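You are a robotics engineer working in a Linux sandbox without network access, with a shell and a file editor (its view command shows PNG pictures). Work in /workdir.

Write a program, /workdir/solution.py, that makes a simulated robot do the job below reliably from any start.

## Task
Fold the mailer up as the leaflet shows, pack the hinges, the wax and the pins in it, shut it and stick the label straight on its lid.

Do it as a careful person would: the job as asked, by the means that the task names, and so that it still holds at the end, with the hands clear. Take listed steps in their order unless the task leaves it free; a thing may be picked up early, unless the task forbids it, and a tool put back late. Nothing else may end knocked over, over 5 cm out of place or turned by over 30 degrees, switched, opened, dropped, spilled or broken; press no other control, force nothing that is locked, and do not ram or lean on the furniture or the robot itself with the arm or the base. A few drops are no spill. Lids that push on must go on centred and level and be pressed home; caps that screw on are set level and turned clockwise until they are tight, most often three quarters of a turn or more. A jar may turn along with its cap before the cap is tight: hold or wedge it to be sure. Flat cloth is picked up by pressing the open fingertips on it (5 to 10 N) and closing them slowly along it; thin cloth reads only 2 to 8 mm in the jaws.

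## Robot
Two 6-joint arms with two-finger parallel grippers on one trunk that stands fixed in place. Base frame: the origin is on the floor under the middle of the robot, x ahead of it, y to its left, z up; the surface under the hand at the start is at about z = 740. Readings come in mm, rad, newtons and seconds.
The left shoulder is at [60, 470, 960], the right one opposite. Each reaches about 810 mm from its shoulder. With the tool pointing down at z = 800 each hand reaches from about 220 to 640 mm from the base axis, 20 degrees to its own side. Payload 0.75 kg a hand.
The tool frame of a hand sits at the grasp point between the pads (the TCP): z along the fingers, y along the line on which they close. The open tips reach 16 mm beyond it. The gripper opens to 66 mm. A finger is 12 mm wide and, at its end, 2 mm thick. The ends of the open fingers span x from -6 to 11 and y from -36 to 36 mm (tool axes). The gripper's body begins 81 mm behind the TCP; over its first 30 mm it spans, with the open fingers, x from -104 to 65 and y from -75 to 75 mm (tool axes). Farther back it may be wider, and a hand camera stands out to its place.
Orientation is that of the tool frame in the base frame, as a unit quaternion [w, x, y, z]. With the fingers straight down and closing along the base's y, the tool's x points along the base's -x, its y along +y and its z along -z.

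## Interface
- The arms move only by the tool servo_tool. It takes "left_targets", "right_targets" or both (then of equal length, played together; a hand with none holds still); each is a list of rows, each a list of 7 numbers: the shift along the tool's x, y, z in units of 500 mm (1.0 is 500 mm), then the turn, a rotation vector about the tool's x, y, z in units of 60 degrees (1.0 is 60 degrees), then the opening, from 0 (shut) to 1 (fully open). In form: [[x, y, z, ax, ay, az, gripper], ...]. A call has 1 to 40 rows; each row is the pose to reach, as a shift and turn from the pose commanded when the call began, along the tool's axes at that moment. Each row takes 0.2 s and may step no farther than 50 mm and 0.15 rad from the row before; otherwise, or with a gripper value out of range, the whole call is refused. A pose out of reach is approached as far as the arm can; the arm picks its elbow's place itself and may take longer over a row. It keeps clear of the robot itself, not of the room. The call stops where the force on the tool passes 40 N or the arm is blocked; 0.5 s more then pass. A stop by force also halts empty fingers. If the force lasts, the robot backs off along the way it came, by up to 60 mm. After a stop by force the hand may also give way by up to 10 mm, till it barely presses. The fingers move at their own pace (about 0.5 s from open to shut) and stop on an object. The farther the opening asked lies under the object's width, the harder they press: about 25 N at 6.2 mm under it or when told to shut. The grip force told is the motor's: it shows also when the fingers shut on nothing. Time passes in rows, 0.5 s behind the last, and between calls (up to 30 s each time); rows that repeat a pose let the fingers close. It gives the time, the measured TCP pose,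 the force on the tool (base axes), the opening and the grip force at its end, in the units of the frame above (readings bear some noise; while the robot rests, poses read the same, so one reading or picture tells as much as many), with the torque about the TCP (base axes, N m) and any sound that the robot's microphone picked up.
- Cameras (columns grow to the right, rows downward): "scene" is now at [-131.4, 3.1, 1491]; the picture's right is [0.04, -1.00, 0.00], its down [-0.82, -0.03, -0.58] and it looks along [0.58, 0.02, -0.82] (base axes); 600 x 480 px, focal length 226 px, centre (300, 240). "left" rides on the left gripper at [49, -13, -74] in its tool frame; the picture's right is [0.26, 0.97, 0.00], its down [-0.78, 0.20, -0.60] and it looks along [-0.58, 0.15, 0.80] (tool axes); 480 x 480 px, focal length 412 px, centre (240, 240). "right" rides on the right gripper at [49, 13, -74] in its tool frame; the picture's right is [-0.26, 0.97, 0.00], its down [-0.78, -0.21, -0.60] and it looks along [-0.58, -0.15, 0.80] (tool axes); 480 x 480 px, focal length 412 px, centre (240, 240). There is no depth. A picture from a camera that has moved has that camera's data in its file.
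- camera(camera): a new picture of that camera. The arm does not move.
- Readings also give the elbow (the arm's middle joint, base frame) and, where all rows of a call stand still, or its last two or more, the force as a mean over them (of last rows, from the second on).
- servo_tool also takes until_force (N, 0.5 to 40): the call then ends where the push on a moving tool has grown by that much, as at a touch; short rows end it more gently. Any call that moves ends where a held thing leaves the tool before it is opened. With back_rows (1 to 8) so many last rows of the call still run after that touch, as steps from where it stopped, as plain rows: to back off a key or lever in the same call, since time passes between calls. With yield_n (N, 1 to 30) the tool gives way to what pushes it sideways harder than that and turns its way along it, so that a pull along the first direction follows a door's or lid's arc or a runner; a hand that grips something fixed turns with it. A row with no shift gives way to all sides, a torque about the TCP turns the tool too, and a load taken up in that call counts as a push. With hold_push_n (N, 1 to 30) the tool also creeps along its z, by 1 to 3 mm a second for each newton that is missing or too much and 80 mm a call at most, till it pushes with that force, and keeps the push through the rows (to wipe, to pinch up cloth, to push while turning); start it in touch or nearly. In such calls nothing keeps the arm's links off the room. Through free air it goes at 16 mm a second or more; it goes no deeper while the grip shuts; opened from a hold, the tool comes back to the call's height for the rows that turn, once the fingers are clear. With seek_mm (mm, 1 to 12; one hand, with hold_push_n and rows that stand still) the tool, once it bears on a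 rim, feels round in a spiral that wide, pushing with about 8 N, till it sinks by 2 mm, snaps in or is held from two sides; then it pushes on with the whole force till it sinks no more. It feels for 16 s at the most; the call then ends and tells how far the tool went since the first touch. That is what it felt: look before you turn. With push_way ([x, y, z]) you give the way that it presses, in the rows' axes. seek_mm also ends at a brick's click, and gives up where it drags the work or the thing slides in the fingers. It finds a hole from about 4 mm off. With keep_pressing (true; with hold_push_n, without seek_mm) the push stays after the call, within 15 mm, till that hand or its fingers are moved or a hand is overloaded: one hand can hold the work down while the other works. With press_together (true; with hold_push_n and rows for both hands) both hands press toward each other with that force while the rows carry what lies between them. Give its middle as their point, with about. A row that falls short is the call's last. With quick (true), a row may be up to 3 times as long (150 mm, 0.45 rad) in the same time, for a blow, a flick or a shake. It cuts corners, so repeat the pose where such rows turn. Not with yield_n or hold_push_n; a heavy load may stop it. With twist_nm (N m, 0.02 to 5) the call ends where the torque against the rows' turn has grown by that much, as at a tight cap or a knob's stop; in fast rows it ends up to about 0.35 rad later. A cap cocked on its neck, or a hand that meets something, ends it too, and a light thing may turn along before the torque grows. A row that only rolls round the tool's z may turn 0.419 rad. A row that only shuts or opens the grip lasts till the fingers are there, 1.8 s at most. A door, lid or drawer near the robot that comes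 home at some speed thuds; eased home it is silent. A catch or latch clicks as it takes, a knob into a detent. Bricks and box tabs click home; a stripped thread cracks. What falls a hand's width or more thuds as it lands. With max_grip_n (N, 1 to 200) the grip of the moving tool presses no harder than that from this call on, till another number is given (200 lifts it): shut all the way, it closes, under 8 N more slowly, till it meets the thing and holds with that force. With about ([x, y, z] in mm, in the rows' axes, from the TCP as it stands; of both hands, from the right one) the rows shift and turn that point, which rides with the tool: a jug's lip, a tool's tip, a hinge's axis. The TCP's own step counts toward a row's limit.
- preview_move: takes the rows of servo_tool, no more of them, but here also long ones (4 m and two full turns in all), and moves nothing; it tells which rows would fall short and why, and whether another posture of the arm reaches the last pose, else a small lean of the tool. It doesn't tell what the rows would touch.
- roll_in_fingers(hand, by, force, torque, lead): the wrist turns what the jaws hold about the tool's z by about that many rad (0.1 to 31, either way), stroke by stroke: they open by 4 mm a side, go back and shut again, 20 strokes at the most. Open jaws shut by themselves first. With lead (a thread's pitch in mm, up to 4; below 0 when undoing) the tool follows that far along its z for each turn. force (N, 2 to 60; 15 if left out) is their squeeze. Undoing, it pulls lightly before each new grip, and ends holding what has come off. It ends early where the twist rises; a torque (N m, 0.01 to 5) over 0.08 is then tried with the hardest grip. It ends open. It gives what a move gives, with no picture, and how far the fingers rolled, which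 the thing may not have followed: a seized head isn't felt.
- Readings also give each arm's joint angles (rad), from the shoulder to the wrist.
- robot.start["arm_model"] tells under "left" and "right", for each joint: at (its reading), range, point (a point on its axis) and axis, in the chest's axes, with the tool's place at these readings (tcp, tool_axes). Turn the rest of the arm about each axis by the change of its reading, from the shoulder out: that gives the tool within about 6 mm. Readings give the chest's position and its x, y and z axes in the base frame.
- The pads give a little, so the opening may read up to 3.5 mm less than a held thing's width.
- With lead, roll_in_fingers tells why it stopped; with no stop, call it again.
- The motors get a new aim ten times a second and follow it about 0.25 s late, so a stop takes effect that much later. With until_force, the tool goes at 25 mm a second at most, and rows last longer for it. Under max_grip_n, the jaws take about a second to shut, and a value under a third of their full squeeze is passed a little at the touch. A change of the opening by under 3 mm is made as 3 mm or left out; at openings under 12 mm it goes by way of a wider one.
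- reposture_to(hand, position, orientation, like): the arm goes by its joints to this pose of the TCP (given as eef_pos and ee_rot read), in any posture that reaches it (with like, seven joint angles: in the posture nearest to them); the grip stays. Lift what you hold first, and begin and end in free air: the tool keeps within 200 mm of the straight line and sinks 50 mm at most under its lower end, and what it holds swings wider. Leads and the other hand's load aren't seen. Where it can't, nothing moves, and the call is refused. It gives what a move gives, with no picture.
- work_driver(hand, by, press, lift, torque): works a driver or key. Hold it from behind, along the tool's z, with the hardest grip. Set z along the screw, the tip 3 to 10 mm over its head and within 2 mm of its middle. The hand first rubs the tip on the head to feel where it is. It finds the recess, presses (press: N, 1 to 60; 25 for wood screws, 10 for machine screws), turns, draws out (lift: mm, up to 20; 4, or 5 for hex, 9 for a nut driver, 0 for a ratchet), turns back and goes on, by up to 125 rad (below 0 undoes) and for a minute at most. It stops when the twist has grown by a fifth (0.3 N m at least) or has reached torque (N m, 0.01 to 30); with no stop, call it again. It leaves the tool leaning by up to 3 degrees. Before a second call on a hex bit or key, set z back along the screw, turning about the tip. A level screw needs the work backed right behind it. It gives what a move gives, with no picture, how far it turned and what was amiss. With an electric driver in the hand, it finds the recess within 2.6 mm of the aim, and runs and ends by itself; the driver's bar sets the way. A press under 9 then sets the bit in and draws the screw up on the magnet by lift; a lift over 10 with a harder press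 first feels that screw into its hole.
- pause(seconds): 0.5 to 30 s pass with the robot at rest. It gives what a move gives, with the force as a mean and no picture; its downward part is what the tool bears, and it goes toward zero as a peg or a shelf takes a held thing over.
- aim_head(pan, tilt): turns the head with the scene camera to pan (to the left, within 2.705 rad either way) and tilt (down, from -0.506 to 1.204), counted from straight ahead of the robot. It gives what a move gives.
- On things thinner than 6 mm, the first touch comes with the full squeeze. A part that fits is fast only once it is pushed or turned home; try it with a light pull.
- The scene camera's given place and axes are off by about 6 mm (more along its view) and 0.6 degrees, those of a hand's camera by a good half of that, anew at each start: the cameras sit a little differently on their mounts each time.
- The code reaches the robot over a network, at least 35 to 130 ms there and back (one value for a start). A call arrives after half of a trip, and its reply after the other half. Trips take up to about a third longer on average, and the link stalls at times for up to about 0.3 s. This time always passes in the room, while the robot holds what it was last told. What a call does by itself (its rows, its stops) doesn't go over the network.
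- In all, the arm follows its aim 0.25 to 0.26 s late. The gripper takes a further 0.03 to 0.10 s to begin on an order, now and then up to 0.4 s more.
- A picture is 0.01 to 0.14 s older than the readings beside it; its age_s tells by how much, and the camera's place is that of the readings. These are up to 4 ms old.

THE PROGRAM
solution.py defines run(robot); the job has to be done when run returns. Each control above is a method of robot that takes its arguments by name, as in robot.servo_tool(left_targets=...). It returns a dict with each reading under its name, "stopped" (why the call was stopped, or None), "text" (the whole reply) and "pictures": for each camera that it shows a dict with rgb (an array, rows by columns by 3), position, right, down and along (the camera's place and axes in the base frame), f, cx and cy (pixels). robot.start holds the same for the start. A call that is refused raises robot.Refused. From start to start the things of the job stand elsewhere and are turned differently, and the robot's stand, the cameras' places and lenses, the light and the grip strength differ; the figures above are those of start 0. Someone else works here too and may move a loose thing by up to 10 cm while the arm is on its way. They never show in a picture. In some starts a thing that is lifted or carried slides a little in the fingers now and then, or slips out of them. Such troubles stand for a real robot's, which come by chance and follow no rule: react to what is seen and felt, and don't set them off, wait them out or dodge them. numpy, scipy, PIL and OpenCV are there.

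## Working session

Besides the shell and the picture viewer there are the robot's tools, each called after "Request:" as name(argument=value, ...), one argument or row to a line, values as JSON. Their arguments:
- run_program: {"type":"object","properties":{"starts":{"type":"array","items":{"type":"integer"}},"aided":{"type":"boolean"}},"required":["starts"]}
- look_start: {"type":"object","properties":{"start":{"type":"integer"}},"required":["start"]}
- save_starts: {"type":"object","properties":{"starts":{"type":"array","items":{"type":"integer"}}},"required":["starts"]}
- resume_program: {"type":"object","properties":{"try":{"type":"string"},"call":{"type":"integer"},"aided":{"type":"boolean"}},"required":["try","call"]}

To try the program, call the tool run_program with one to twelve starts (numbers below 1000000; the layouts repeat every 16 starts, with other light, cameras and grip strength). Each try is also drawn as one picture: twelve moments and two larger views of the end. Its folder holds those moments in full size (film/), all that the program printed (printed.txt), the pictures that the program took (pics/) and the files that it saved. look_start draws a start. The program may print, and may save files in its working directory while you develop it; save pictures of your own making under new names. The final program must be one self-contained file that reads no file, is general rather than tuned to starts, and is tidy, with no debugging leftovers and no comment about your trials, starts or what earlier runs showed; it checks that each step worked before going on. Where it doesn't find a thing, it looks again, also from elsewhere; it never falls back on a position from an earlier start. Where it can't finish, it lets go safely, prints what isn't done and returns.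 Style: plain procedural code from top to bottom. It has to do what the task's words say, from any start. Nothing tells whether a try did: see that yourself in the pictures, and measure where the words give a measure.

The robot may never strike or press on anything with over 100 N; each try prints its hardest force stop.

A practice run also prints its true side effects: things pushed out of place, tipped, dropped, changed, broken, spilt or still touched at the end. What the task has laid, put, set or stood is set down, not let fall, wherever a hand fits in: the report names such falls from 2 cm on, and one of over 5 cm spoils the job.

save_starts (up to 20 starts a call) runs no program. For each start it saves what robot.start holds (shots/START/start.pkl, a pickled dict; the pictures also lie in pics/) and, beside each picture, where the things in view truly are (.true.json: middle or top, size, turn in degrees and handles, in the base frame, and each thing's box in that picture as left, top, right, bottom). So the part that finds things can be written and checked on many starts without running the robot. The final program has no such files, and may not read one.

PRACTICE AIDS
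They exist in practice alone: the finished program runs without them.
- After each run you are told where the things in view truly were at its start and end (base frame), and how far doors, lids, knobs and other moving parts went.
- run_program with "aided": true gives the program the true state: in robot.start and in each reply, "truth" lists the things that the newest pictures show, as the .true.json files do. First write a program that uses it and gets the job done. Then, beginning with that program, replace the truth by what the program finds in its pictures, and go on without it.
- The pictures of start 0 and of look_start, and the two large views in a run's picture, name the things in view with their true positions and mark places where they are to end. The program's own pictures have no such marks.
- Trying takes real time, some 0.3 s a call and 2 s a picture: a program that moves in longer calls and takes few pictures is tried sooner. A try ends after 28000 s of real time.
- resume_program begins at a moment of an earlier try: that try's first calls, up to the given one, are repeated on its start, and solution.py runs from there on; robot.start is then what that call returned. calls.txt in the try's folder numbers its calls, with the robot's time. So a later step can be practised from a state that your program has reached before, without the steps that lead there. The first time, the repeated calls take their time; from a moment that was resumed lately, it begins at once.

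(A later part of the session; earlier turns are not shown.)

```bash
cd /workdir/dev; cat p8_fold.py p99_run.py; cat dbg.py t1.py t2.py mk.sh
```

```text
def with_push(point, push):
    return (*point[:3], np.asarray(push, float), point[4])


def with_grip(point, width):
    return (*point[:2], width / 66, *point[3:])


def shifted(point, shift):
    return (point[0] + shift, *point[1:])


def backed(point, distance):
    return shifted(point, -distance * point[1][:, 2])


def press_on(h, point, force=12):
    travel(h, shifted(point, 60 * UP), shifted(point, 10 * UP))
    settle(h)
    move(h, point, with_push(point, -force * UP), step=5)
    # The joints' friction adds to the force that is read, and too high a reading would stop the other hand's work.
    share = max(1 - (S['reply'][h + '_force'][2] - force - 5) / force, 0.5)
    if share < 0.9:
        S['push'][h], S['bent'][h] = share * S['push'][h], share * S['bent'][h]
        move(h, with_push(point, S['push'][h]))


def lift_off(h, height=90, aside=np.zeros(3)):
    """Takes the push off where the hand has got to, and lifts it."""
    p, R = true_fk(h, joints(h))
    move(h, *[at(p + shift, R, np.zeros(3)) for shift in [4 * UP] + [8 * UP + aside] * int(aside.any()) + [height * UP + aside]], step=20)


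def plan_slide(path, failures):
    """The hold that takes the mailer farthest along the path, and each hand's way points. Holds that have failed or strain the arm count for less."""
    best, turned = (0,), np.abs(wrap(path[:, 2] - path[0, 2])) > 0.15
    for number, (kind, hands, strains) in enumerate(slide_holds(path)):
        jumps = np.max([np.abs(np.diff(ik(h, p, R), axis=0, prepend=ik(h, p[:1], R[:1]))).max(1) for h, (p, R, *_) in hands.items()], 0)
        for limit, worth in ((0.99, 1), (1.08, 0.25), (1.2, 0.02)):
            n = np.argmax(np.r_[(strains > limit) | (jumps > 2) | (turned & (kind == 'fingers')), True])
            ways = {h: [(p[k], R[k], *rest) for k in range(n)] for h, (p, R, *rest) in hands.items()}
            gain = gap(path[:n], path[0]).max(initial=0) * worth * 0.3 ** (failures.count(number) + (kind == 'fingers') / 2)
            best = max(best, (round(gain, 3), -strains[:n].max(initial=0), number, kind, ways), key=lambda option: option[:2])
    return best[2:] if best[0] > 0 else None


def drag(ways):
    """Fingertips press on the card and pull it along."""
    for h in HANDS:
        press_on(h, ways[h][0]) if h in ways else park(h)
    pulls = {h: [with_push(b, 5.5 * (b[0] - a[0]) / max(np.linalg.norm(b[0] - a[0]), 8) - 12 * UP) for a, b in zip(way, way[1:])] for h, way in ways.items()}
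    count = len(next(iter(pulls.values())))
    for k in range(0, count - 1, 4):
        together({h: pull[k:min(k + 4, count - 1)] for h, pull in pulls.items()})
    follow({h: pull[-1:] for h, pull in pulls.items()}, 5)
    # A fingertip may have slipped into a slit and would lift the card, so the hands leave backward, one by one.
    backs = {h: way[0][0] - way[-1][0] for h, way in ways.items()}
    for h in sorted(ways, key=lambda hand: backs[hand] @ crease('front')[1]):
        lift_off(h, aside=12 * backs[h] / max(np.linalg.norm(backs[h]), 20))


def carry_along(h, points):
    """The jaws take a standing panel by its edge and draw the mailer along."""
    park(other(h))
    travel(h, with_grip(backed(points[0], 45), 44), with_grip(points[0], 44))
    settle(h)
    jaws(h, 0, 15)
    move(h, *points[1:], step=12)
    settle(h)
    jaws(h, 44)
    move(h, with_grip(backed(points[-1], 40), 44))
    lift_off(h)


def slide(path, hold, failures):
    """Slides the mailer along the path, as far as one hold will take it. Tells whether that was all the way."""
    number, kind, ways = hold
    h, points = next(iter(ways.items()))
    try:
        carry_along(h, points) if kind == 'jaws' else drag(ways)
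        S['box'].update(zip(('x', 'y', 'yaw'), path[len(points) - 1]))
    except Bumped:
        p, R = true_fk(h, joints(h))
        S['box'].update(zip(('x', 'y', 'yaw'), path[np.argmin([np.linalg.norm(p - p1) + 100 * np.linalg.norm(logm(R.T @ R1)) for p1, R1, *_ in points])]))
        back_out()
    locate()
    if gap(here()[0], path[len(points) - 1]) > 0.6 * gap(path[0], path[len(points) - 1]):
        failures.append(number)
    return len(points) == len(path)


def bring(jobs, later=(), also=(), limit=0.93):
    """Sees to it that the mailer lies where one of the jobs can be done, and those in also; after a bump, with more ease. Gives that job's number."""
    limit, failures = 0.6 if S['bumped'] else limit, []
    for slides in range(17):
        strains = [job_strain(job, here())[0] for job in jobs]
        if slides == 16 or max([min(strains)] + [job_strain(job, here())[0] for job in also if slides < 8]) < limit:
            break
        for h in HANDS:
            park(h)
        map_things(look('scene'))
        path = route(jobs, later, also)
        hold = (gap(path[0], path[-1]) > 1.5 or min(strains) > 0.93 + 0.02 * slides) and len(path) > 1 and plan_slide(path, failures)
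        if not hold:
            break
        limit = 0.93 if slide(path, hold, failures) else 0.6
    S['bumped'] = False
    if min(strains) > 1.2:
        raise Failed('the mailer cannot be brought to a place for the next step')
    return int(np.argmin(strains))


def work(what, left, action, tries=4, needed=True):
    """Goes at a step, with a new look after each go, till nothing of it is left."""
    for _ in range(tries):
        parts = left()
        if not parts:
            return
        try:
            action(parts)
        except (Bumped, S['robot'].Refused):
            back_out()
        locate()
    if needed and left():
        raise Failed(what)


def under(angle, *panels):
    return [panel for panel in panels if S['box'][panel] < angle]


def lying(*flaps):
    """Those of the flaps whose free edge lies too low for a fingertip to get under it."""
    heights = rims(S['box'])[0][:, 2] - TABLE
    return [flap for flap in flaps if heights[RIM_OWNER == flap].max() < (12.5 if flap == 'front' else 9.5)]


def pinch_up(flaps):
    """Pinches a flat flap's edge against the card, and tips the hand so that the edge lifts and stays a little raised."""
    flap = flaps[bring([[pinch_ways(flap)] for flap in flaps], {'tuck': [back_job()], 'front': [front_job()]}.get(flaps[0], [ear_job('back ear' + end) for end in '-+']))]
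    h, way = choose([pinch_ways(flap)])
    (p, R0, _, _, tip), _, (_, R1, _, _, _) = room(way)
    out, spin, span = crease(flap)[1], logm(R0.T @ R1) / 38, max(PANELS[flap][3] + 7.5, 58)
    foot = p + R0 @ tip + (0, 2, -2, 3.5, -3.5)[S['pinched'].count(flap) % 5] * out
    S['pinched'].append(flap)

    def tipped(point, degrees, width, grip, force):
        """The inner fingertip at a point; with a negative width, the outer one."""
        return at(point, R0 @ expm(spin * degrees), tip * [1, width / 66, 1], grip / 66, -force * UP)

    def feel(point, degrees, width):
        move(h, *[tipped(point + lift * UP, degrees, width, 66, force) for lift, force in ((4, 0), (0, 0), (0, 6))], step=6)
        height = where(h, tip * [1, width / 66, 1])[2]
        move(h, tipped(point + 4 * UP, degrees, width, 66, 0))
        return height

    park(other(h))
    travel(h, tipped(foot + 72 * out + 5 * UP, -7, -66, 66, 0))
    settle(h)
    table, foot[2] = feel(foot + 72 * out - 3 * UP, -7, -66), feel(foot, 8, 66)
    level = np.clip(2.4 - np.degrees((foot[2] - table) / 66), -3, 3)
    move(h, tipped(foot + 5 * UP, level, 66, 66, 0), step=6)
    settle(h)
    move(h, tipped(foot, level, 66, 66, 0), tipped(foot, level, 66, 66, 6), step=4)
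    jaws(h, span, 25)
    foot[:2], S['aim'][h] = where(h, tip * [1, span / 66, 1])[:2], joints(h)
    move(h, *[tipped(foot, level, span, span, force) for force in (6, 20)])
    S['trim'][h] = (S['aim'][h] - joints(h)) * [0, 0, 0, 1, 0, 0]
    w = jaws(h, span - 8, 10) + 1.5
    move(h, *[tipped(foot, level + a, w, w - 8, 20) for a in (1, 2, 3, 4, 6, 9, 13, 17)], tipped(foot, 23, w - 1, w - 8, 20), tipped(foot, 38, w - 2, w - 8, 16))
    held = S['reply'][h + '_gripper_force'] > 2.5
    wait(6 if held else 0.5)
    move(h, tipped(foot, 24, w - 1, w - 8, 14), *[tipped(foot, 24, min(w + 7, 66), min(w + 7, 66), force) for force in (12, 6)])
    S['trim'][h] = np.zeros(6)
    lift_off(h, height=60)
    expect({flap: 18.0 if held else 1.0})


def lift_flaps(*flaps):
    work('a flap would not lift off the table', lambda: lying(*flaps), pinch_up, 2 + 2 * len(flaps), needed=False)


def follow(ways, most):
    """Takes hands through their way points against springy loads: what a hand falls short, it makes up by pushing, up to a force."""
    extra, stages = {h: np.zeros(3) for h in ways}, list(zip(*ways.values()))
    for k, goals in enumerate(stages):
        for _ in range(5 if k == len(stages) - 1 else 2):
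            together({h: [with_push(goal, goal[3] + extra[h])] for h, goal in zip(ways, goals)})
            worst = 0
            for h, (p, R, _, _, tip) in zip(ways, goals):
                short, J = p + R @ tip - where(h, tip), jacobian(h, S['aim'][h], tip)[:3]
                short[2] *= short[2] > 0 or where(h, tip)[2] > TABLE + 10
                short -= np.clip(short, -1.2, 1.2)
                push = extra[h] + 800 * np.linalg.solve(J / STIFFNESS @ J.T, short)
                extra[h], worst = push * most / max(np.linalg.norm(push), most), max(worst, np.linalg.norm(short))
            if worst < (1.5 if k == len(stages) - 1 else 4):
                break


def stroke(h, points, most=5):
    follow({h: points}, most)


def take_up(job):
    """The other hand holds the mailer down, and the working hand goes to the beginning of its way."""
    h, way, holder = choose(job)
    points, holder = room(way), room(holder)
    park(h)
    press_on(other(h), holder[0], 15)
    travel(h, shifted(points[0], 15 * UP), points[0])
    settle(h)
    return h, points, holder


def draw_back(h, *points):
    move(h, *[with_push(point, (0, 0, 0)) for point in points], step=15)
    park(h)
    lift_off(other(h))


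def fold_back(_):
    """Folds the back wall well past upright, since card springs back; the holding hand meanwhile bends the lid out of the way."""
    lift_flaps('tuck')
    bring([back_job()], [[pinch_ways('front')], front_job()])
    raised = S['box']['back'] > 17
    h, points, holder = take_up([[way[12 * raised:] for way in back_ways()], back_job()[1]])
    expect({'back': 86.0, 'lid': -35.0, 'back ear-': -20.0, 'back ear+': -20.0}, {'back': 45.0, 'lid': 3.0, 'back ear-': 0.0, 'back ear+': 0.0})
    if not raised:
        stroke(h, points[1:9])
        wait(6)
        move(h, *points[9:13], step=18)
    move(h, *points[-8:-6], step=12)
    stroke(h, points[-6:], 10)
    move(other(h), with_push(holder[1], -12 * UP), step=8)
    wait(8)
    draw_back(h, points[-4], points[-7], points[-8])


def fold_front(_):
    lift_flaps('front')
    bring([front_job()], limit=0.7)
    h, points, _ = take_up(front_job())
    expect({'front': 88.0}, {'front': 55.0})
    stroke(h, points[1:], 10)
    wait(8)
    draw_back(h, points[7], points[6], shifted(points[6], 25 * crease('front')[1]))


def fold_ear(ears):
    ready = [ear for ear in ears if ear.startswith('back') or 'back ear' + ear[-1] not in ears]
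    ear = ready[bring([ear_job(ear) for ear in ready], [ear_job(ear) for ear in ears if ear not in ready] + [roll_job('-'), roll_job('+')])]
    h, points, _ = take_up(ear_job(ear))
    expect({ear: 87.0, ear.split()[0]: S['box'][ear.split()[0]] - 3}, {ear: 45.0})
    stroke(h, points[1:], 4)
    wait(8)
    draw_back(h, points[6], points[5], points[3])


def square_up(_):
    """Draws the ears of one end together, which sets the front and back walls upright."""
    bring([[square_ways()]])
    h, way = choose([square_ways()])
    park(other(h))
    press_on(h, room(way)[0], 10)
    jaws(h, 36, 10)
    lift_off(h)
    expect({'front': 85.0, 'back': 85.0})


def roll_side(ends):
    """One hand rolls the side over and pins it by its ridge; the other squeezes the inner wall upright; then the ridge is pressed till the tabs click."""
    lift_flaps(*['inner' + end for end in ends])
    if len(under(14, 'outer-', 'outer+')) == 2:
        bring([roll_job(end) for end in ends], also=[[square_ways()]])
        work('the walls lean out', lambda: under(84, 'front', 'back'), square_up, 1, needed=False)
    ends = [end for end in ends if S['box']['outer' + end] > 14] or ends
    end = ends[bring([roll_job(end) for end in ends], [wing_job('-'), wing_job('+')] * (len(unrolled()) == 1))]
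    h, points, helper = take_up(roll_job(end))
    g, (pin, ridge), clicks = other(h), points[-2:], S['clicks']
    move(h, *points[1:8], step=12)
    settle(h)
    sprung = {'outer' + end: 50.0, 'top' + end: 58.0, 'inner' + end: 35.0}
    home = {panel + end: 90.0 for panel in ('outer', 'top', 'inner', 'front ear', 'back ear')}
    expect(sprung, *[dict(zip(sprung, angles)) for angles in ((50.0, 30.0, 90.0), (22.0, 5.0, 65.0), (45.0, 0.0, 20.0))], home)
    stroke(h, points[8:-2])
    move(h, pin, step=9)
    if np.linalg.norm((where(h, pin[4]) - pin[0] - pin[1] @ pin[4]) / [18, 18, 10]) > 1:
        raise Bumped('the finger is not on the ridge')
    lift_off(g, height=15)
    move(g, *helper[1:4], max_grip_n=15)
    settle(g)
    move(g, *helper[4:6], step=9)
    for pin in (pin, ridge, ridge):
        lock_side(h, pin, ridge, helper)
        if S['clicks'] > clicks:
            expect(dict(home, front=88.0, back=88.0), sprung)
            break
    jaws(g, 50)
    lift_off(g, height=60)
    lift_off(h, height=40)
    park(g)


def lock_side(h, pin, ridge, helper):
    """The helping hand takes the side over from the pinning one and squeezes it; the pinning one comes back to press."""
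    g, clicks, over = other(h), S['clicks'], with_push(shifted(ridge, 14 * UP), 0 * UP)
    move(h, pin, step=9)
    move(g, helper[6], step=9, max_grip_n=15)
    move(h, *[with_push(backed(shifted(pin, 14 * UP), distance), 0 * UP) for distance in (0, 60)], step=12)
    move(g, helper[7], step=9)
    move(g, with_grip(helper[8], 12), step=5, max_grip_n=30)
    move(g, with_grip(helper[9], max(jaws(g, 0, 30) - 2, 6)), step=9, max_grip_n=6)
    move(h, backed(over, 60), over, step=15)
    settle(h)
    move(h, with_push(ridge, 0 * UP), step=3)
    for force in range(8, 27, 2):
        move(h, with_push(ridge, ridge[3] * [0.25, 0.25, 0] - force * UP), step=5)
        if where(h, ridge[4])[2] < TABLE + 42:
            raise Bumped('the ridge is not under the finger')
        if S['clicks'] >= clicks + 2 or S['reply'][h + '_force'][2] > 31:
            break


def turn_flap(h, points):
    """Takes a flap of the lid in the jaws, turns it through the way points and holds it there for a while."""
    travel(h, with_push(with_grip(backed(points[0], 50), 48), 0 * UP), with_push(with_grip(points[0], 48), 0 * UP))
    settle(h)
    jaws(h, 0, 20)
    stroke(h, points[1:])
    wait(3)


def fold_wing(wings):
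    wing = wings[bring([wing_job(wing[-1]) for wing in wings], [pack_job(), tuck_job(), shut_job(), label_job()])]
    h, way, holder = choose(wing_job(wing[-1]))
< truncated lines 336-474 >
...ne; b = b or true_box()
    return '(%.0f %.0f %.0f%s) ' % (b['x'], b['y'], np.degrees(wrap(b['yaw'])), ' t%d' % b['tilt'] if b.get('tilt') else '') + ' '.join('%s%s%.0f' % (SHORT(k), ':' if not t or fresh(k) else '?', b[k]) for k in PANELS if abs(b[k]) > 3.5 and not (k[-1] in '+-' and k[:4] != 'wing' and b['outer' + k[-1]] > 85 and b['inner' + k[-1]] > 84 and k[:5] != 'inner'))
def brief(h, tag='', pt=TIP):
    p, R = aimed(h); M = rot_z(S['box']['yaw'])
    log(tag, h[0], 'e', np.round(M.T @ (where(h, pt) - p - R @ pt)).astype(int), 'F', np.round(M.T @ np.array(S['reply'][h + '_force'])).astype(int), 'g', round(S['reply'][h + '_gripper_width']), round(S['reply'][h + '_gripper_force']), state())
class Counted:
    def __init__(self, robot, n): self.robot, self.n, self.start, self.Refused = robot, n, robot.start, robot.Refused
    def __getattr__(self, name):
        def call(**k):
            try: r = getattr(self.robot, name)(**k)
            except self.Refused as e: log('REFUSED', e); raise
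            self.n += 1
            note(r)
            if name == 'camera': D['raw'] = r['pictures'][k['camera']]['rgb']
            snd = [x for x in r['text'].split('\n') if 'sound' in x or 'click' in x or 'heard' in x or 'short by' in x]
            if snd or r.get('stopped'): log('!', r.get('stopped'), str(snd)[:160])
            return r
        return call
def mark(name):
    pickle.dump((S['robot'].n, {k: v for k, v in S.items() if k not in ('robot', 'reply', 'heights', 'bulk', 'table', 'free')}, {k: S[k].astype(np.int16) for k in ('heights', 'bulk', 'table', 'free') if k in S}), __import__('gzip').open('mark_%d.pkl' % S['robot'].n, 'wb'))
def restore(robot, run, n):
    import glob, gzip
    folder = glob.glob('/workdir/runs/%s*' % run)[0]
    k = max(k for k in (int(f.split('_')[-1][:-4]) for f in glob.glob(folder + '/mark_*.pkl')) if k <= n)
    _, s, m = pickle.load(gzip.open(folder + '/mark_%d.pkl' % k, 'rb'))
    S.update(s, robot=Counted(robot, n), reply=getattr(robot, 'start', None)); S.update({k: v.astype(np.float32 if k in ('heights', 'bulk') else np.uint8) for k, v in m.items()})
    S.setdefault('fast', []); S.setdefault('bumped', False); S.setdefault('label_grip', None); S.setdefault('bent', {h: np.zeros(6) for h in HANDS})
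    if k < n:
        S['box'].update(pickle.load(open(folder + '/views_%04d.pkl' % n, 'rb'))['got'])
        for h in HANDS if S['reply'] else (): take_stock(h)
def shot(h, name, box=None):
    v = look(h); im = np.ascontiguousarray(np.asarray(v['raw'], np.uint8)[..., ::-1])
    for k, sh in SHAPES.items():
        R, p = placed(k, box); P = np.c_[sh, np.zeros(len(sh))] @ R.T + p
        for a, b in zip(P, np.roll(P, -1, 0)):
            L = np.linspace(a, b, 12); L = L[(L - v['eye']) @ v['axes'][:, 2] > 15]
            if len(L) > 1: cv2.polylines(im, [np.round(project(v, L).clip(-3000, 3000) * 16).astype(np.int32)], False, (0, 0, 255), 1, cv2.LINE_AA, 4)
    for g in HANDS:
        for s in (-1, 1): cv2.circle(im, tuple(np.round(project(v, where(g, TIP + [0, s * S['reply'][g + '_gripper_width'] / 2, 0])).clip(-3000, 3000)).astype(int).tolist()), 3, (255, 255, 0), 1)
    cv2.putText(im, name, (5, 20), 0, 0.6, (255, 0, 0), 2); cv2.imwrite('shot_%04d.png' % S['robot'].n, im)
    return v
def lab():
    L = S['T'].get('label'); b = true_box()
    return L and ('label' + '?' * ('label' not in S['fresh']), rot_z(-b['yaw']) @ (np.array(L['centre']) - [b['x'], b['y'], TABLE]), round(wrap(L['yaw'] - np.degrees(b['yaw']), 360)), L['tilt'])
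def hook(name, before=None, after=None, nest=True):
    f = globals()[name]
    def g(*a, **k):
        if before: before(*a, **k)
        D['depth'] += nest
        try: r = f(*a, **k)
        except (Failed, Bumped) as e: log('X', name, e); raise
        finally: D['depth'] -= nest
        if after: after(r, *a, **k)
        return r
    globals()[name] = g
def _step(name):
    def before(*a, **k): mark(name); log(name.upper(), *[x for x in a if isinstance(x, (str, list))], 't=%d' % (time.time() - D['t0']))
    hook(name, before)
for n_ in 'calibrate clear_table pinch_up fold_back fold_front fold_ear square_up roll_side pack fold_wing fold_tuck tuck_in press_lid stick_label tack_label press_label back_out'.split(): _step(n_)
def _look(view, name): view['raw'] = D.get('raw')
hook('look', after=_look)
def _premeasure(views, guesses): D['prior'] = dict(S['box']); D['guesses'] = [dict(g) for g in guesses]
def _measured(ok, views, guesses):
    b, box = true_box(), S['box']; D['nv'] += 1
    keep = [dict({k: v[k] for k in ('name', 'f', 'centre', 'given', 'joints', 'eye', 'axes')}, jpg=cv2.imencode('.jpg', np.asarray(v['raw'], np.uint8), [cv2.IMWRITE_JPEG_QUALITY, 95])[1]) for v in views]
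    pickle.dump(dict(views=keep, prior=D['prior'], guesses=D['guesses'], fast=S['fast'], true=b, fresh=[k for k in PANELS if fresh(k)], cal=S['cal'], mount=S['mount'], items=S['items'], got=dict(box)), open('views_%04d.pkl' % S['robot'].n, 'wb'))
    off = ' '.join('%s%+.0f' % (SHORT(k), box[k] - b[k]) for k in PANELS if fresh(k) and k not in locked(box) and abs(box[k] - b[k]) > 5)
    log('seen' if ok else 'UNSEEN', views[0]['name'][0], np.array([box['x'] - b['x'], box['y'] - b['y'], np.degrees(wrap(box['yaw'] - b['yaw']))]), len(views), state() if S.get('T') else state(box), off and '| ' + off)
hook('make_out', _premeasure, _measured)
hook('route', after=lambda r, *a: log('route', len(r), r[-1] * [1, 1, 57.3]))
def _plan(r, path, f):
    if not r: return log('no hold')
    n = len(next(iter(r[2].values()))); log('slide', r[1], r[0], *[h[0] for h in r[2]], '%d/%d' % (n, len(path)), path[n - 1] * [1, 1, 57.3])
hook('plan_slide', after=_plan)
hook('drag', after=lambda r, ways: log('  end', *[x for h in ways for x in (np.round(where(h, ways[h][0][4]) - aimed(h)[0] - aimed(h)[1] @ ways[h][0][4]), np.round(S['push'][h]), np.round(S['reply'][h + '_force']))]))
hook('choose', after=lambda r, job: log('by', r[0], '%.2f' % job_strain(job, here())[0]))
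hook('adjust', after=lambda r, learn: D.update(misfit=r) if learn else None)
hook('calibrate', after=lambda r, h: log('cal %.2f' % D['misfit'], [sum(f['name'] == h for f in p['fits']) for p in S['places']], np.degrees(S['cal'][h][:6]), S['cal'][h][6:9], S['cal'][h][12:15]), nest=False)
def _item(r, name):
    t = S['T'].get(name); log('item', name, r[0][:2], r[1][2], t and (r[0][:2] - t['centre'][:2], round(wrap(np.degrees(r[0][2]) - t['yaw'], 180)), t['foot_top_z'], t['tilt']), in_box_frame(item_corners(*r)).mean(0)[:2] if in_mailer(r) else '')
hook('find_item', after=_item)
hook('item_in', after=lambda r, view, name: r[1] > 2.5 and log('item?', name, round(r[1], 1)))
hook('shift_item', lambda name, item, grasp, stops, target: log('shift', name, '%.2f %.2f' % (ease(grasp), ease(target)), target[0], *[in_box_frame(s[0]).round() for s in stops]))
hook('jaws', after=lambda r, h, w, *a: w == 0 and log('grip', h[0], r, S['reply'][h + '_gripper_force']))
def _stroke(r, h, points, *a):
    if D['peek'] and S.get('T'): truth()
    brief(h, 'stroke %.0fN' % np.linalg.norm(S['push'][h]), points[-1][4])
hook('stroke', after=_stroke)
def _label(r):
    L = S['T'].get('label'); log('label', S['label'] * [1, 1, 57.3], L and (S['label'][:2] - L['centre'][:2], round(wrap(np.degrees(S['label'][2]) - L['yaw'], 360), 1)), len(S['label_grips']))
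hook('find_label', after=_label)
hook('peel_label', lambda grip: log('peel', grip, S['label_grips'][grip]))
hook('label_error', after=lambda r, c: log('label off', rot_z(-S['box']['yaw']) @ r[0], round(r[1], 1), lab()))
hook('snap', after=lambda r, *a: r[1] < 0.6 and log('snap share', r[1]))
hook('lid_still_up', after=lambda r, a, b: (log('lid up share %.2f' % r), cv2.imwrite('lidup_%04d.png' % S['robot'].n, np.hstack([np.exp(a['shade']), np.exp(b['shade'])]).clip(0, 255).astype(np.uint8))))
def _snap(r, view, image, corners, spread, reaches):
    if view['name'] == 'left':
        pickle.dump(dict(view=dict({k: view[k] for k in ('name', 'f', 'centre', 'given', 'joints', 'eye', 'axes')}, jpg=cv2.imencode('.jpg', np.asarray(view['raw'], np.uint8), [cv2.IMWRITE_JPEG_QUALITY, 92])[1]),
                         corners=corners, spread=spread, got=r, box=dict(S['box']), true=true_box(), label=S.get('T', {}).get('label'), tip=where('right')), open('snap_%04d.pkl' % S['robot'].n, 'wb'))
hook('snap', after=_snap)
hook('press_on', after=lambda r, h, point, force=12: -S['push'][h][2] < force - 0.1 and log('eased', force, S['push'][h][2].round(1), S['reply'][h + '_force'][2]), nest=False)
_run, _begin = run, begin
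def begin(robot):
    _begin(robot); note(robot.start)
def run(robot):
    try: _run(Counted(robot, 0))
    except Exception: log('CRASH', traceback.format_exc()[-900:]); print('crash')
    log('END t=%d' % (time.time() - D['t0']), state() if S.get('T') else '', lab() if S.get('T') else '')
def go_on(robot, options):
    """options: (try, call, keyword of the line of run to begin with)"""
    import glob
    for name, n, word in options:
        line = open(glob.glob('/workdir/runs/%s*' % name)[0] + '/calls.txt').read().split('\n')[n - 1].split()
        if abs(float(line[1]) - robot.start['t']) < 0.3: break
    else: raise Exception('no such moment %s' % robot.start['t'])
    robot.start['pictures'] = dict(pickle.load(open('/workdir/shots/0/start.pkl', 'rb'))['pictures'], **robot.start.get('pictures', {}))
    restore(robot, name, n); note(robot.start); log('RESUME', name, n)
    src = open('/workdir/dev/p99_run.py').read(); body = src[src.index('    try:'):].split('\n')
    k = next(i for i, l in enumerate(body) if word in l)
    try: exec('if 1:\n' + '\n'.join(body[:1] + body[k:]), dict(globals(), robot=robot))
    except Exception: log(traceback.format_exc()); raise
    log('END t=%d' % (time.time() - D['t0']), state() if S.get('T') else '', lab() if S.get('T') else '')
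_work = work
def work(what, left, action, tries=4, needed=True):
    return _work(what, left, action, min(tries, len(left()) + D.get('spare', 9)), needed)
WATCH = {'roll_side': 'helper', 'fold_wing': 'scene', 'fold_tuck': 'scene', 'tuck_in': 'scene', 'press_lid': 'scene'}
def _watching(name):
    f = globals()[name]
    def g(*a):
        D['watch'] = name; D['hand'] = None
        try: return f(*a)
        finally: D['watch'] = None
    globals()[name] = g
for n_ in WATCH: _watching(n_)
def _quiet(name):
    f = globals()[name]
    def g(*a, **k):
        w, D['watch'] = D.get('watch'), None
        try: return f(*a, **k)
        finally: D['watch'] = w
    globals()[name] = g
for n_ in 'bring locate lift_flaps take_up lift_off travel press_on draw_back back_out settle'.split(): _quiet(n_)
hook('choose', after=lambda r, job: D.update(hand=r[0]), nest=False)
def _watch(tag):
    if not (D.get('watch') and D.get('hand') and S.get('T')): return
    h = D['hand']; before = true_box()
    truth(other(h) if WATCH[D['watch']] == 'helper' else 'scene')
    b = true_box(); M, o = placed('floor'); out = []
    for g in (h, other(h)):
        if where(g)[2] < TABLE + 260: out += [g[0], np.round(M.T @ (where(g) - o)).astype(int), np.round(M.T @ (where(g) - aimed(g)[0] - aimed(g)[1] @ TIP)).astype(int), 'F', np.round(M.T @ np.array(S['reply'][g + '_force'])).astype(int), 'g%.0f/%.0f' % (S['reply'][g + '_gripper_width'], S['reply'][g + '_gripper_force'])]
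    keys = [k for k in PANELS if (k[:3] in ('out', 'top', 'inn') and 3 < b['outer' + k[-1]]) == (D['watch'] == 'roll_side') and (k[:3] in ('out', 'top', 'inn')) == (D['watch'] == 'roll_side') and 'ear' not in k and k not in ('front', 'back') and fresh(k, 0)]
    log('w', tag, *out, '|', np.round(M.T @ [b['x'] - S['box']['x'], b['y'] - S['box']['y'], 0])[:2].astype(int), round(np.degrees(wrap(b['yaw'] - S['box']['yaw']))), *['%s%.0f' % (SHORT(k), b[k]) for k in keys])
hook('together', after=lambda r, *a: D.get('watch') != 'roll_side' and _watch('t'), nest=False)
hook('move', after=lambda r, *a, **k: _watch('m'), nest=False)
hook('jaws', after=lambda r, *a: _watch('j'), nest=False)
def note_pinch(level, card, table, w): log('pinch level %.1f card %.1f table %.1f w %.1f g %.1f' % (level, card - TABLE, table - TABLE, w, S['reply'][D.get('by') + '_gripper_force']), np.round(S['reply'][D.get('by') + '_force']))
hook('choose', after=lambda r, job: D.update(by=r[0]), nest=False)
def _pj(r, h, w, *a):
    if D.get('in_pinch') and a == (10,): log('pinch w %.1f g %.1f' % (r, S['reply'][h + '_gripper_force']), np.round(S['reply'][h + '_force']), 'z %.1f' % (where(h)[2] - TABLE))
hook('jaws', after=_pj, nest=False)
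hook('pinch_up', lambda *a: D.update(in_pinch=True), lambda *a: D.update(in_pinch=False), nest=False)
D['spare'] = 2
_pack = pack
def pack(name):
    try: _pack(name)
    except Failed: pass
def _col(r, h):
    if D.get('dab') and S.get('T'):
        truth(); b = true_box(); log('dab', np.round([b['x'], b['y'], np.degrees(b['yaw'])], 1), lab())
hook('settle', after=lambda r, h, *a: _col(r, h), nest=False)
hook('press_label', lambda: D.update(dab=True), lambda r: D.update(dab=False), nest=False)
def _tk(r, *a, **k):
    if D.get('tack') and S.get('T'):
        truth(); log('tack', a[0][0], np.round(placed('floor')[0].T @ (where(a[0]) - placed('floor')[1])), lab())
hook('move', after=_tk, nest=False)
hook('tack_label', lambda g: D.update(tack=True), lambda r, g: D.update(tack=False), nest=False)
D['spare'] = 2
def _col(r, h):
    if D.get('dab') and S.get('T'):
        truth(); b = true_box(); log('dab', np.round([b['x'], b['y'], np.degrees(b['yaw'])], 1), lab())
hook('settle', after=lambda r, h, *a: _col(r, h), nest=False)
hook('press_label', lambda: D.update(dab=True), lambda r: D.update(dab=False), nest=False)
def _tk(r, *a, **k):
    if D.get('tack') and S.get('T'):
        truth(); log('tack', a[0][0], np.round(placed('floor')[0].T @ (where(a[0]) - placed('floor')[1])), lab())
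hook('move', after=_tk, nest=False)
hook('tack_label', lambda g: D.update(tack=True), lambda r, g: D.update(tack=False), nest=False)
hook('together', after=lambda r, *a: D.get('watch') == 'roll_side' and (truth(), log('tg', np.round(placed('floor')[0].T @ (where(D['hand']) - placed('floor')[1])), *['%s%.0f' % (SHORT(k), true_box()[k]) for k in PANELS if k[:3] in ('out', 'top', 'inn') and true_box()['outer' + k[-1]] > 2 and fresh(k, 0)])), nest=False)
def run(robot):
    go_on(robot, [('117_start33', 623, 'a side wall'), ('117_start35', 1296, 'stick_label'), ('117_start34', 1340, 'stick_label'), ('117_start39', 1262, 'stick_label')])
_fw = fold_wing
def fold_wing(*a): raise Failed('enough')
cd /workdir/dev; for f in p1_kin p2_move p3_model p40_see p45_shape p5_plan p6_jobs p7_look p8_fold p90_pack p91_label p99_run; do python - $f <<'P'
import sys; print(open(sys.argv[1] + '.py').read().strip('\n') + '\n\n')
P
done | sed -e :a -e '/^\n*$/{$d;N;ba' -e '}' > ../final.py
if [ "$1" = final ]; then cp ../final.py ../solution.py; else cat ../final.py dbg.py ${1:-t1.py} > ../solution.py; fi
```

```bash
cd /workdir/dev; sed -n '332,410p' p8_fold.py; cat p99_run.py; head -30 dbg.py
```

```text
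def fold_wing(wings):
    wing = wings[bring([wing_job(wing[-1]) for wing in wings], [pack_job(), tuck_job(), shut_job(), label_job()])]
    h, way, holder = choose(wing_job(wing[-1]))
    points = room(way)
    park(h)
    press_on(other(h), room(holder)[0])
    turn_flap(h, points[:7])
    move(h, points[5], points[4], step=12)
    jaws(h, 24)
    move(h, with_grip(backed(points[4], 55), 24), with_grip(points[7], 24), points[7], points[8], step=15)
    settle(h)
    stroke(h, points[9:])
    wait(5)
    move(h, *points[12:8:-1], step=6)
    draw_back(h, points[8], points[7])
    expect({wing: 90.0, 'lid': S['box']['lid'] - 1}, {wing: 60.0})


def fold_tuck(_):
    """The last step at which the mailer can still be moved, so its place has to suit those that follow."""
    bring([tuck_job()], also=[shut_job(), label_job()] if S['box']['lid'] < -10 else [], limit=0.8)
    h, way = choose(tuck_job())
    points = room(way)
    park(other(h))
    turn_flap(h, points[:7])
    stroke(h, points[7:])
    move(h, with_push(points[-1], 0 * UP))
    jaws(h, 30)
    move(h, with_push(with_grip(backed(points[-1], 55), 30), 0 * UP))
    expect({'lid': 3.0, 'tuck': 58.0})


def lid_still_up(before, after):
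    """Of two pictures from one place: the share that looks the same, where the open lid stood and a half shut one would not."""
    was, should = (paint(after, dict(S['box'], **angles))[0] for angles in (S['seen'], {'lid': 47.0, 'tuck': 68.0}))
    gone = (was > 0) & (before['card'] > 0.5) & (cv2.dilate(should, disk(8)) == 0)
    return ((np.abs(after['shade'] - before['shade']) < 0.12) & (after['card'] > 0.5))[gone].sum() / (gone.sum() + 150)


def tuck_in(_):
    """One hand holds the lid half shut while the other bends the flap under it; then the lid is rocked down with the flap behind the front wall."""
    h, way, cradle = choose(shut_job(S['box']['lid'], S['box']['tuck']))
    g, points, cradle = other(h), room(way), room(cradle)
    park(h)
    travel(g, backed(cradle[0], 110))
    travel(h, points[0])
    settle(h)
    before = evidence(look(g))
    expect({'lid': 86.0, 'tuck': 88.0}, {'lid': 51.0, 'tuck': 54.0}, {'lid': 28.0, 'tuck': 58.0})
    stroke(h, points[1:5])
    if lid_still_up(before, evidence(look(g))) > 0.6:
        raise Bumped('the lid has slipped from the fingertips')
    move(g, backed(cradle[0], 12), step=12)
    settle(g)
    move(g, cradle[0], step=4)
    move(h, points[5], step=6)
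    follow({h: points[6:9], g: cradle[:1] * 3}, 14)
    follow({h: [with_push(point, S['push'][h]) for point in points[9:]], g: [with_push(point, S['push'][g]) for point in cradle[1:4]]}, 10)
    together({h: [with_push(backed(points[-1], 40), 0 * UP)], g: [with_push(cradle[3], S['push'][g] * UP)]})
    stroke(g, [with_push(point, S['push'][g] * 10 / max(np.linalg.norm(S['push'][g]), 10)) for point in cradle[4:]], 8)
    move(g, backed(cradle[-1], 30))
    park(g)


def press_lid():
    h, way = choose([lid_press_ways()])
    points = room(way)
    park(other(h))
    travel(h, points[0])
    settle(h)
    stroke(h, points[1:], 12)
    lift_off(h)
    expect({'lid': 90.0, 'tuck': 88.0})


def run(robot):
    begin(robot)
    S['box'] = dict(S['seen'], x=420.0, y=100.0, yaw=0.0)
    try:
        calibrate('left')
        clear_table()
        if len(blank_views('right')[0]) < 100:
            locate()
            bring([middle_job()], [[pinch_ways('tuck')], back_job()])
        calibrate('right')
        find_label()
        locate()
        work('the back wall does not stand', lambda: under(70, 'back'), fold_back)
        work('the back wall leans out', lambda: under(81, 'back'), fold_back, 1, needed=False)
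        work('the front wall does not stand', lambda: under(70, 'front'), fold_front)
        work('the front wall leans out', lambda: under(84, 'front'), fold_front, 2, needed=False)
        lift_flaps('inner-', 'inner+')
        work('an ear does not stay in', lambda: under(65, 'back ear-', 'front ear-', 'back ear+', 'front ear+'), fold_ear, 10)
        work('a side wall does not lock', unrolled, roll_side, 7)
        S['fast'] = ['front', 'back', 'outer-', 'outer+']
        S['box'].update({panel: 90.0 for panel in S['fast']})
        work('a wing of the lid stands out', lambda: under(88, 'wing-', 'wing+'), fold_wing, 5, needed=False)
        work('a wing of the lid does not stay in', lambda: under(84, 'wing-', 'wing+'), fold_wing)
        for name in SLOTS:
            pack(name)
        locate()
        work('the tuck flap does not stay bent', lambda: under(48, 'tuck'), fold_tuck)
        work('the lid does not stay shut', lambda: under(78, 'lid'), tuck_in)
        press_lid()
        locate()
        stick_label()
        print('Done: the mailer is folded, packed, shut and labelled.')
    except (Failed, Bumped, robot.Refused) as reason:
        print('Not done, from this step on:', reason)
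    S['label_grip'] = None
    back_out()


import pickle, time, traceback
np.set_printoptions(precision=1, suppress=True, linewidth=250)
NAMES = {'front wall': 'front', 'back wall': 'back', 'lid': 'lid', 'tuck flap': 'tuck'}
for a_, b_ in (('left ', '-'), ('right ', '+')):
    NAMES.update({a_ + k: v + b_ for k, v in {'front ear': 'front ear', 'back ear': 'back ear', 'outer wall': 'outer', 'wall top': 'top', 'inner wall': 'inner', 'lid wing': 'wing'}.items()})
D = dict(depth=0, t0=time.time(), peek=True, sync=True, nv=0)
def log(*a):
    with open('log.txt', 'a') as f: print('%4d' % getattr(S.get('robot'), 'n', 0), ' ' * D['depth'], *a, file=f)
def note(reply):
    S.setdefault('T', {}).update({t['name']: t for t in reply.get('truth', [])})
    if reply.get('truth'):
        S['fresh'] = {t['name'] for t in reply['truth']}; S.setdefault('age', {}).update({t['name']: getattr(S.get('robot'), 'n', 0) for t in reply['truth']})
def true_box():
    T = S.get('T', {}); box = dict(S['box'], **{k: T['mailer ' + n]['now'] for n, k in NAMES.items() if 'mailer ' + n in T})
    m, age = T.get('mailer'), S.get('age', {})
    if m and min(age.get('mailer %s wall top' % k, 0) for k in ('left', 'right')) > age.get('mailer', 0) and box['outer-'] > 80 and box['outer+'] > 80:
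        a, b = (np.array(T['mailer %s wall top' % k]['centre'][:2]) for k in ('left', 'right'))
        m = dict(centre=(a + b) / 2, yaw=np.degrees(np.arctan2(*(b - a)[::-1])), tilt=0)
    if m: box.update(x=m['centre'][0], y=m['centre'][1], yaw=np.radians(m['yaw']), tilt=m['tilt'])
    return box
def fresh(k, within=6):
    return any(v == k and S['robot'].n - S.get('age', {}).get('mailer ' + n, -99) <= within for n, v in NAMES.items())
def sync():
    if D['sync']: S['box'].update({k: v for k, v in true_box().items() if k in PANELS and fresh(k)})
def truth(cam='scene'):
    S['robot'].camera(camera=cam)
SHORT = lambda k: k.replace('front ', 'f').replace('back ', 'b').replace('outer', 'o').replace('inner', 'i').replace('top', 't').replace('wing', 'w').replace('ear', 'e')
def state(b=None):
```

```bash
cd /workdir; cut -c1-220 runs/125_start79/log.txt; echo; cut -c1-220 runs/125_start84/log.txt
```

```text
   0  CALIBRATE left t=0
  40  cal 0.48 [14, 0] [ 1.1  0.1 -0.3 -2.  -1.4 -0.4] [-2.4 -1.1 -0.6] [-1.2 -4.7  2.6]
  40  CLEAR_TABLE t=140
  43   item wax [319.5 449.1] 20 (array([ 4.5, -1.9]), -1, [740.0, 760.0], 0) 
  47   item hinges [374.7 558.8] 26 (array([ 5.7, -2.2]), -1, [740.0, 766.0], 0) 
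  51   item pins [496.1 407.3] 24 (array([ 4.1, -4.7]), 0, [740.0, 764.0], 0) 
  53   shift wax 0.61 0.07 [414. 672. 764.] [-488.  183.   62.]
  60    grip l 35.1 19.0
  74   item wax [413.  672.5] 20 (array([ 7. , -2.5]), -1, [740.0, 760.0], 0) 
  76   shift pins 0.00 0.43 [306. 652. 768.] [-493.   74.   66.]
  83    grip l 39.3 15.6
  95   item pins [302.8 652.2] 24 (array([ 6.8, -0.8]), -1, [740.0, 764.0], 0) 
 102  seen l [ 1.4 -3.3 -0.9] 3 (346 159 -76)  
 104  route 14 [380.    0.   22.5]
 104  slide pins 11 l r 10/14 [380.   30.   -7.5]
 121    end [ 3. -0.  2.] [0. 0. 0.] [ 1.  0. -3.] [-3.  1. -4.] [0. 0. 0.] [ 0.  1. -4.]
 128  seen l [-1.6 -2.3 -0.4] 3 (386 64 -30)  
 135  seen l [-1.4 -2.7 -0.4] 3 (386 64 -30)  
 137  route 8 [380.    0.   22.5]
 137  slide pins 34 l r 8/8 [380.    0.   22.5]
 156    end [-0.  1.  1.] [0. 0. 0.] [ 0. -1. -3.] [-1. -0. -4.] [0. 0. 0.] [ 1.  1. -4.]
 163  seen l [-0.8 -2.7 -1. ] 3 (368 15 17)  
 163  CALIBRATE right t=587
 198  cal 0.52 [0, 0, 13, 0] [-0.6  0.4 -0.1  0.4  2.4  1.7] [ 1.1 -0.   2. ] [-3.3  2.6 -7.6]
 201  label [ 357.  -247.3  -95.7] (array([-5. , -2.3]), np.float64(-0.7)) 2
 208  seen l [-5.4 -3.7 -1.2] 3 (368 15 17)  
 208  FOLD_BACK ['back'] t=775
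 208   PINCH_UP ['tuck'] t=775
 208    by left 0.53
 222    pinch w 57.0 g 9.2 [ 3. -4. 22.] z 2.2
 232   seen l [-5.4 -2.2 -1. ] 3 (369 14 17) tuck:22 | tuck+8 w++26
 232   by left 0.40
 249   stroke 2N l e [ 1  1 -1] F [-3  5  0] g 44 0 (369 13 17) back:96 lid:10 tuck:26
 260   stroke 13N l e [ 1  2 -1] F [-5 20 22] g 0 0 (370 10 17) back:148 lid:-37 tuck:17 be-:-30 be+:-30
 273  seen l [-6.7 -2.7 -1.3] 3 (371 9 17) back:86 lid:-32 tuck:17 be-:-24 be+:-24 
 273  FOLD_FRONT ['front'] t=1058
 273   PINCH_UP ['front'] t=1058
 275    route 20 [ 365.    90.  -127.5]
 275    slide jaws 10 l 15/20 [365.  60. -90.]
 281    grip l 2.1 16.6
 294    seen l [-3.5 -4.5 -0.9] 3 (362 64 -89) back:84 lid:-32 tuck:21 be-:-24 be+:-24 
 296    route 6 [ 365.    90.  -127.5]
 296    slide pins 0 l r 4/6 [ 365.    60.  -112.5]
 299     eased 12 -6.0 16.9
 312      end [-1. -0. -1.] [0. 0. 0.] [ 0. -1. -3.] [ 1. -1.  1.] [0. 0. 0.] [ 1.  0. -3.]
 317    seen l [-4.6 -5.  -0.6] 2 (376 65 -109) back:81 lid:-33 tuck:21 be-:-24 be+:-24 | w+-6
 317    by left 0.57
 331    pinch w 58.3 g 7.4 [ 4. -3. 21.] z 2.6
 341   seen l [-4.7 -3.9 -0.4] 3 (378 64 -110) front:7 back:80 lid:-33 tuck:21 be-:-24 be+:-24 
 341   PINCH_UP ['front'] t=1297
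 341    by left 0.55
 355    pinch w 55.3 g 3.7 [ 4. -3. 22.] z 2.6
 357    ! stopped (left hand): the force on the tool passed its limit at 40 N (the readings are from after the stop); the commanded pose is now the measured one []
 365   seen l [-4.6 -5.3 -0.6] 3 (377 59 -111) front:18 back:75 lid:-36 tuck:21 be-:-22 be+:-22 | tuck+5
 368   route 5 [ 380.    60.  -142.5]
 368   slide pins 0 l r 2/5 [ 380.   60. -120.]
 385     end [-6. -9. 16.] [0. 0. 0.] [ 1.  0. -4.] [1. 2. 1.] [0. 0. 0.] [ 1.  0. -3.]
 392   seen l [-3.4 -3.5 -1.4] 3 (371 75 -113) front:18 back:75 lid:-35 tuck:21 be-:-22 be+:-22 | fe--5
 395   route 5 [ 380.    60.  -142.5]
 395   slide fingers 2 l 2/5 [ 380.   60. -120.]
 405     end [-7. -8. 16.] [0. 0. 0.] [ 0. -0. -3.]
 411   seen l [-3.7 -4.1 -1.3] 3 (371 75 -113) front:18 back:75 lid:-35 tuck:21 be-:-22 be+:-22 
 414   route 5 [ 380.    60.  -142.5]
 414   slide pins 0 l r 2/5 [ 380.   60. -120.]
 431     end [-5. -9. 15.] [0. 0. 0.] [ 0.  0. -3.] [-2.  2.  1.] [0. 0. 0.] [ 0.  1. -3.]
 438   seen l [-4.  -4.5 -1.2] 3 (377 67 -112) front:18 back:75 lid:-35 tuck:21 be-:-22 be+:-22 
 441   route 5 [ 380.    60.  -142.5]
 441   slide pins 0 l r 4/5 [ 395.   60. -135.]
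 459     end [-6. -8. 16.] [0. 0. 0.] [-1.  0. -3.] [1. 2. 0.] [0. 0. 0.] [ 1.  1. -4.]
 466   seen l [-3.2 -6.1 -0.9] 3 (371 94 -118) front:18 back:75 lid:-34 tuck:21 be-:-23 be+:-22 
 472   seen l [-2.9 -3.1 -1.1] 3 (371 94 -118) front:18 back:75 lid:-34 tuck:21 be-:-23 be+:-22 
 474   route 6 [ 365.   60. -150.]
 474   slide jaws 15 r 5/6 [ 365.    60.  -142.5]
 480   grip r 2.1 17.1
 496   seen l [-4.4 -4.4 -1.1] 3 (364 68 -141) front:18 back:77 lid:-35 tuck:22 be-:-20 be+:-22 
 496   by left 0.30
 532   stroke 16N l e [6 1 5] F [0 0 2] g 0 0 (370 59 -145) front:18 back:77 lid:-35 tuck?22 be-:-21 be+:-22
 544  seen l [-3.7 -4.8 -0.6] 3 (369 59 -145) front:18 back:77 lid:-35 tuck:22 be-:-21 be+:-22 | tuck+6
 544  FOLD_FRONT ['front'] t=1955
 544   by left 0.30
 579   stroke 16N l e [6 2 5] F [ 1 -1  1] g 0 25 (374 51 -149) front:18 back:77 lid:-34 tuck?22 be-:-21 be+:-22
 592  seen l [-3.7 -5.6 -0.4] 3 (373 50 -149) front:18 back:77 lid:-34 tuck:22 be-:-21 be+:-22 
 592  FOLD_FRONT ['front'] t=2098
 592   by left 0.30
 628   stroke 16N l e [4 1 3] F [ 2 -4  3] g 0 0 (379 41 -153) front:18 back:77 lid:-34 tuck?22 be-:-21 be+:-22
 640  seen l [-5.3 -4.9 -1.2] 3 (378 40 -153) front:18 back:77 lid:-34 tuck:22 be-:-21 be+:-22 
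 640  BACK_OUT t=2250
 644  END t=2267 (378 40 -153) front:18 back:77 lid:-34 tuck:22 be-:-21 be+:-22 ('label', array([143.6, 246.7,  75. ]), 58, 0)

   0  CALIBRATE left t=0
  39  cal 0.46 [14, 0] [ 0.3  0.6 -0.6  0.5 -0.4  5.6] [-1.2  0.4  0.1] [-3.   0.4  1. ]
  39  CLEAR_TABLE t=128
  42   item wax [538.7 415.1] 20 (array([ 1.7, -4.9]), 0, [740.0, 760.0], 0) 
  48   item hinges [356.4 417.2] 26 (array([ 2.4, -2.8]), -1, [740.0, 766.0], 0) 
  52   item pins [605.8 240.5] 24 (array([-0.2, -4.5]), -1, [740.0, 764.0], 0) 
  54   shift hinges 0.46 0.21 [402. 616. 770.] [-45. 625.  68.]
  62   item hinges [408.8 467. ] 26 (array([ 2.8, -3. ]), 0, [740.0, 766.0], 0) 
  64   shift hinges 0.29 0.18 [410. 620. 770.] [-37. 630.  68.]
  69    grip l 43.5 16.6
  83   item hinges [408.3 620.5] 26 (array([ 4.3, -3.5]), 0, [740.0, 766.0], 0) 
  85   shift wax 0.00 0.59 [294. 616. 764.] [-152.  617.   62.]
  95    grip l 35.2 16.2
 104   item wax [291.6 615. ] 20 (array([ 4.6, -3. ]), -1, [740.0, 760.0], 0) 
 106   shift pins 0.72 0.64 [529.9 620.  766.9] [ 83. 639.  65.]
 114    grip l 39.1 17.6
 129   item pins [537.8 620.5] 24 (array([ 3.8, -4.5]), -1, [740.0, 764.0], 0) 
 129  CALIBRATE right t=327
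 163  cal 0.49 [0, 0, 14, 0] [-0.4 -0.3  0.   0.1  2.1 -0.4] [ 0.3 -0.3 -2.3] [ 3.7  1.7 -2.8]
 166  label [ 386.4 -234.5 -113.2] (array([-5.6, -2.5]), np.float64(-0.2)) 7
 173  seen l [-4.1 -1.2 -0.6] 3 (399 -9 -4)  
 173  FOLD_BACK ['back'] t=512
 173   PINCH_UP ['tuck'] t=512
 176    route 5 [410.   15.   22.5]
 176    slide pins 11 l r 3/5 [410.   15.    7.5]
 194      end [ 3. -0.  1.] [0. 0. 0.] [-0.  1. -3.] [-2. -1. -4.] [0. 0. 0.] [ 1.  1. -3.]
 202    seen l [-3.  -0.9 -0.1] 3 (409 15 7)  
 205    route 3 [410.   15.   22.5]
 205    slide pins 29 l r 3/3 [410.   15.   22.5]
 223      end [ 2.  0. -0.] [0. 0. 0.] [-0.  1. -4.] [1. 0. 1.] [0. 0. 0.] [-0.  1. -3.]
 230    seen l [-3.  -1.1 -0.8] 3 (415 15 24)  
 230    by left 0.47
 247    pinch w 58.2 g 8.4 [ 4. -7. 19.] z 0.8
 257   seen l [-3.2 -1.5 -1. ] 3 (415 14 24) tuck:22 
 257   by left 0.67
 265   eased 15 -13.1 18.9
 278   stroke 1N l e [0 2 0] F [-1  7  0] g 45 0 (415 13 24) back:94 lid:11 tuck:28
 288   stroke 10N l e [1 2 1] F [-5 20 22] g 0 0 (417 10 23) back:144 lid:-31 tuck:23 be-:-18 be+:-18
 302  seen l [-4.2 -1.5 -0.2] 3 (417 9 23) back:82 lid:-28 tuck:18 be-:-12 be+:-12 
 302  FOLD_FRONT ['front'] t=1009
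 302   PINCH_UP ['front'] t=1009
 304    route 21 [ 365.    90.  -127.5]
 304    slide jaws 10 l 16/21 [365.  60. -90.]
 310    grip l 2.1 15.5
 324    seen l [-1.5 -2.7 -0.7] 3 (366 61 -89) back:80 lid:-28 tuck:20 be-:-12 be+:-12 
 327    route 6 [ 365.    90.  -127.5]
 327    slide pins 0 l r 4/6 [ 365.    60.  -112.5]
 345      end [ 1.  0. -1.] [0. 0. 0.] [-1.  1. -3.] [ 2.  0. -1.] [0. 0. 0.] [ 1.  0. -2.]
 352    seen l [-3.3 -3.2 -0.6] 3 (368 65 -107) back:78 lid:-28 tuck:20 be-:-12 be+:-12 
 355    route 5 [ 365.    90.  -127.5]
 355    slide pins 0 l r 3/5 [ 380.   60. -120.]
 373      end [-1.  1.  0.] [0. 0. 0.] [ 0. -0. -3.] [-0.  0. -0.] [0. 0. 0.] [ 1.  0. -4.]
 380    seen l [-3.4 -2.8 -0.9] 3 (387 68 -118) back:76 lid:-28 tuck:20 be-:-12 be+:-12 
 380    by left 0.56
 396    pinch w 59.6 g 8.8 [ 6. -6. 23.] z 0.7
 406   seen l [-2.4 -1.4 -0.6] 3 (389 66 -119) front:7 back:76 lid:-28 tuck:20 be-:-12 be+:-12 
 406   PINCH_UP ['front'] t=1357
 406    by left 0.61
 422    pinch w 56.8 g 4.5 [ 6. -6. 21.] z 0.7
 433   seen l [-2.8 -2.4 -1.1] 3 (393 66 -119) front:16 back:73 lid:-30 tuck:20 be-:-12 be+:-12 
 436   route 4 [ 380.    60.  -142.5]
 436   slide jaws 15 r 4/4 [ 380.    60.  -142.5]
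 442   grip r 2.1 15.4
 458   seen l [-4.6 -2.4 -0.8] 3 (391 62 -142) front:16 back:75 lid:-30 tuck:19 be-?-12 be+:-12 | w+-5
 458   by left 0.31
 486   stroke 16N l e [ 0 -2 -1] F [ 1 -5  2] g 0 24 (391 58 -143) front:12 back:75 lid:-30 tuck?19 be-:-12 be+:-12
 498  seen l [-3.6 -2.  -0.9] 3 (389 55 -143) front:12 back:75 lid:-30 tuck:19 be-:-12 be+:-12 
 498  FOLD_FRONT ['front'] t=1632
 498   by left 0.27
 528   stroke 16N l e [ 0 -1 -1] F [ 1 -4  1] g 0 0 (389 51 -145) front:12 back:75 lid:-30 tuck?19 be-:-12 be+:-12
 540  seen l [-4.2 -2.4 -0.4] 3 (388 49 -145) front:12 back:75 lid:-30 tuck:19 be-:-12 be+:-12 | tuck+5
 540  FOLD_FRONT ['front'] t=1764
 540   by left 0.29
 571   stroke 16N l e [-1 -1 -1] F [ 0 -1  0] g 0 23 (389 44 -147) front:12 back:75 lid:-30 tuck?19 be-:-12 be+:-12
 583  seen l [-3.5 -2.8 -0.2] 3 (387 42 -147) front:12 back:75 lid:-30 tuck:19 be-:-12 be+:-12 | tuck+6
 583  BACK_OUT t=1914
 587  END t=1931 (387 42 -147) front:12 back:75 lid:-30 tuck:19 be-?-12 be+:-12 ('label', array([145. , 232.5,  75. ]), 34, 0)
```

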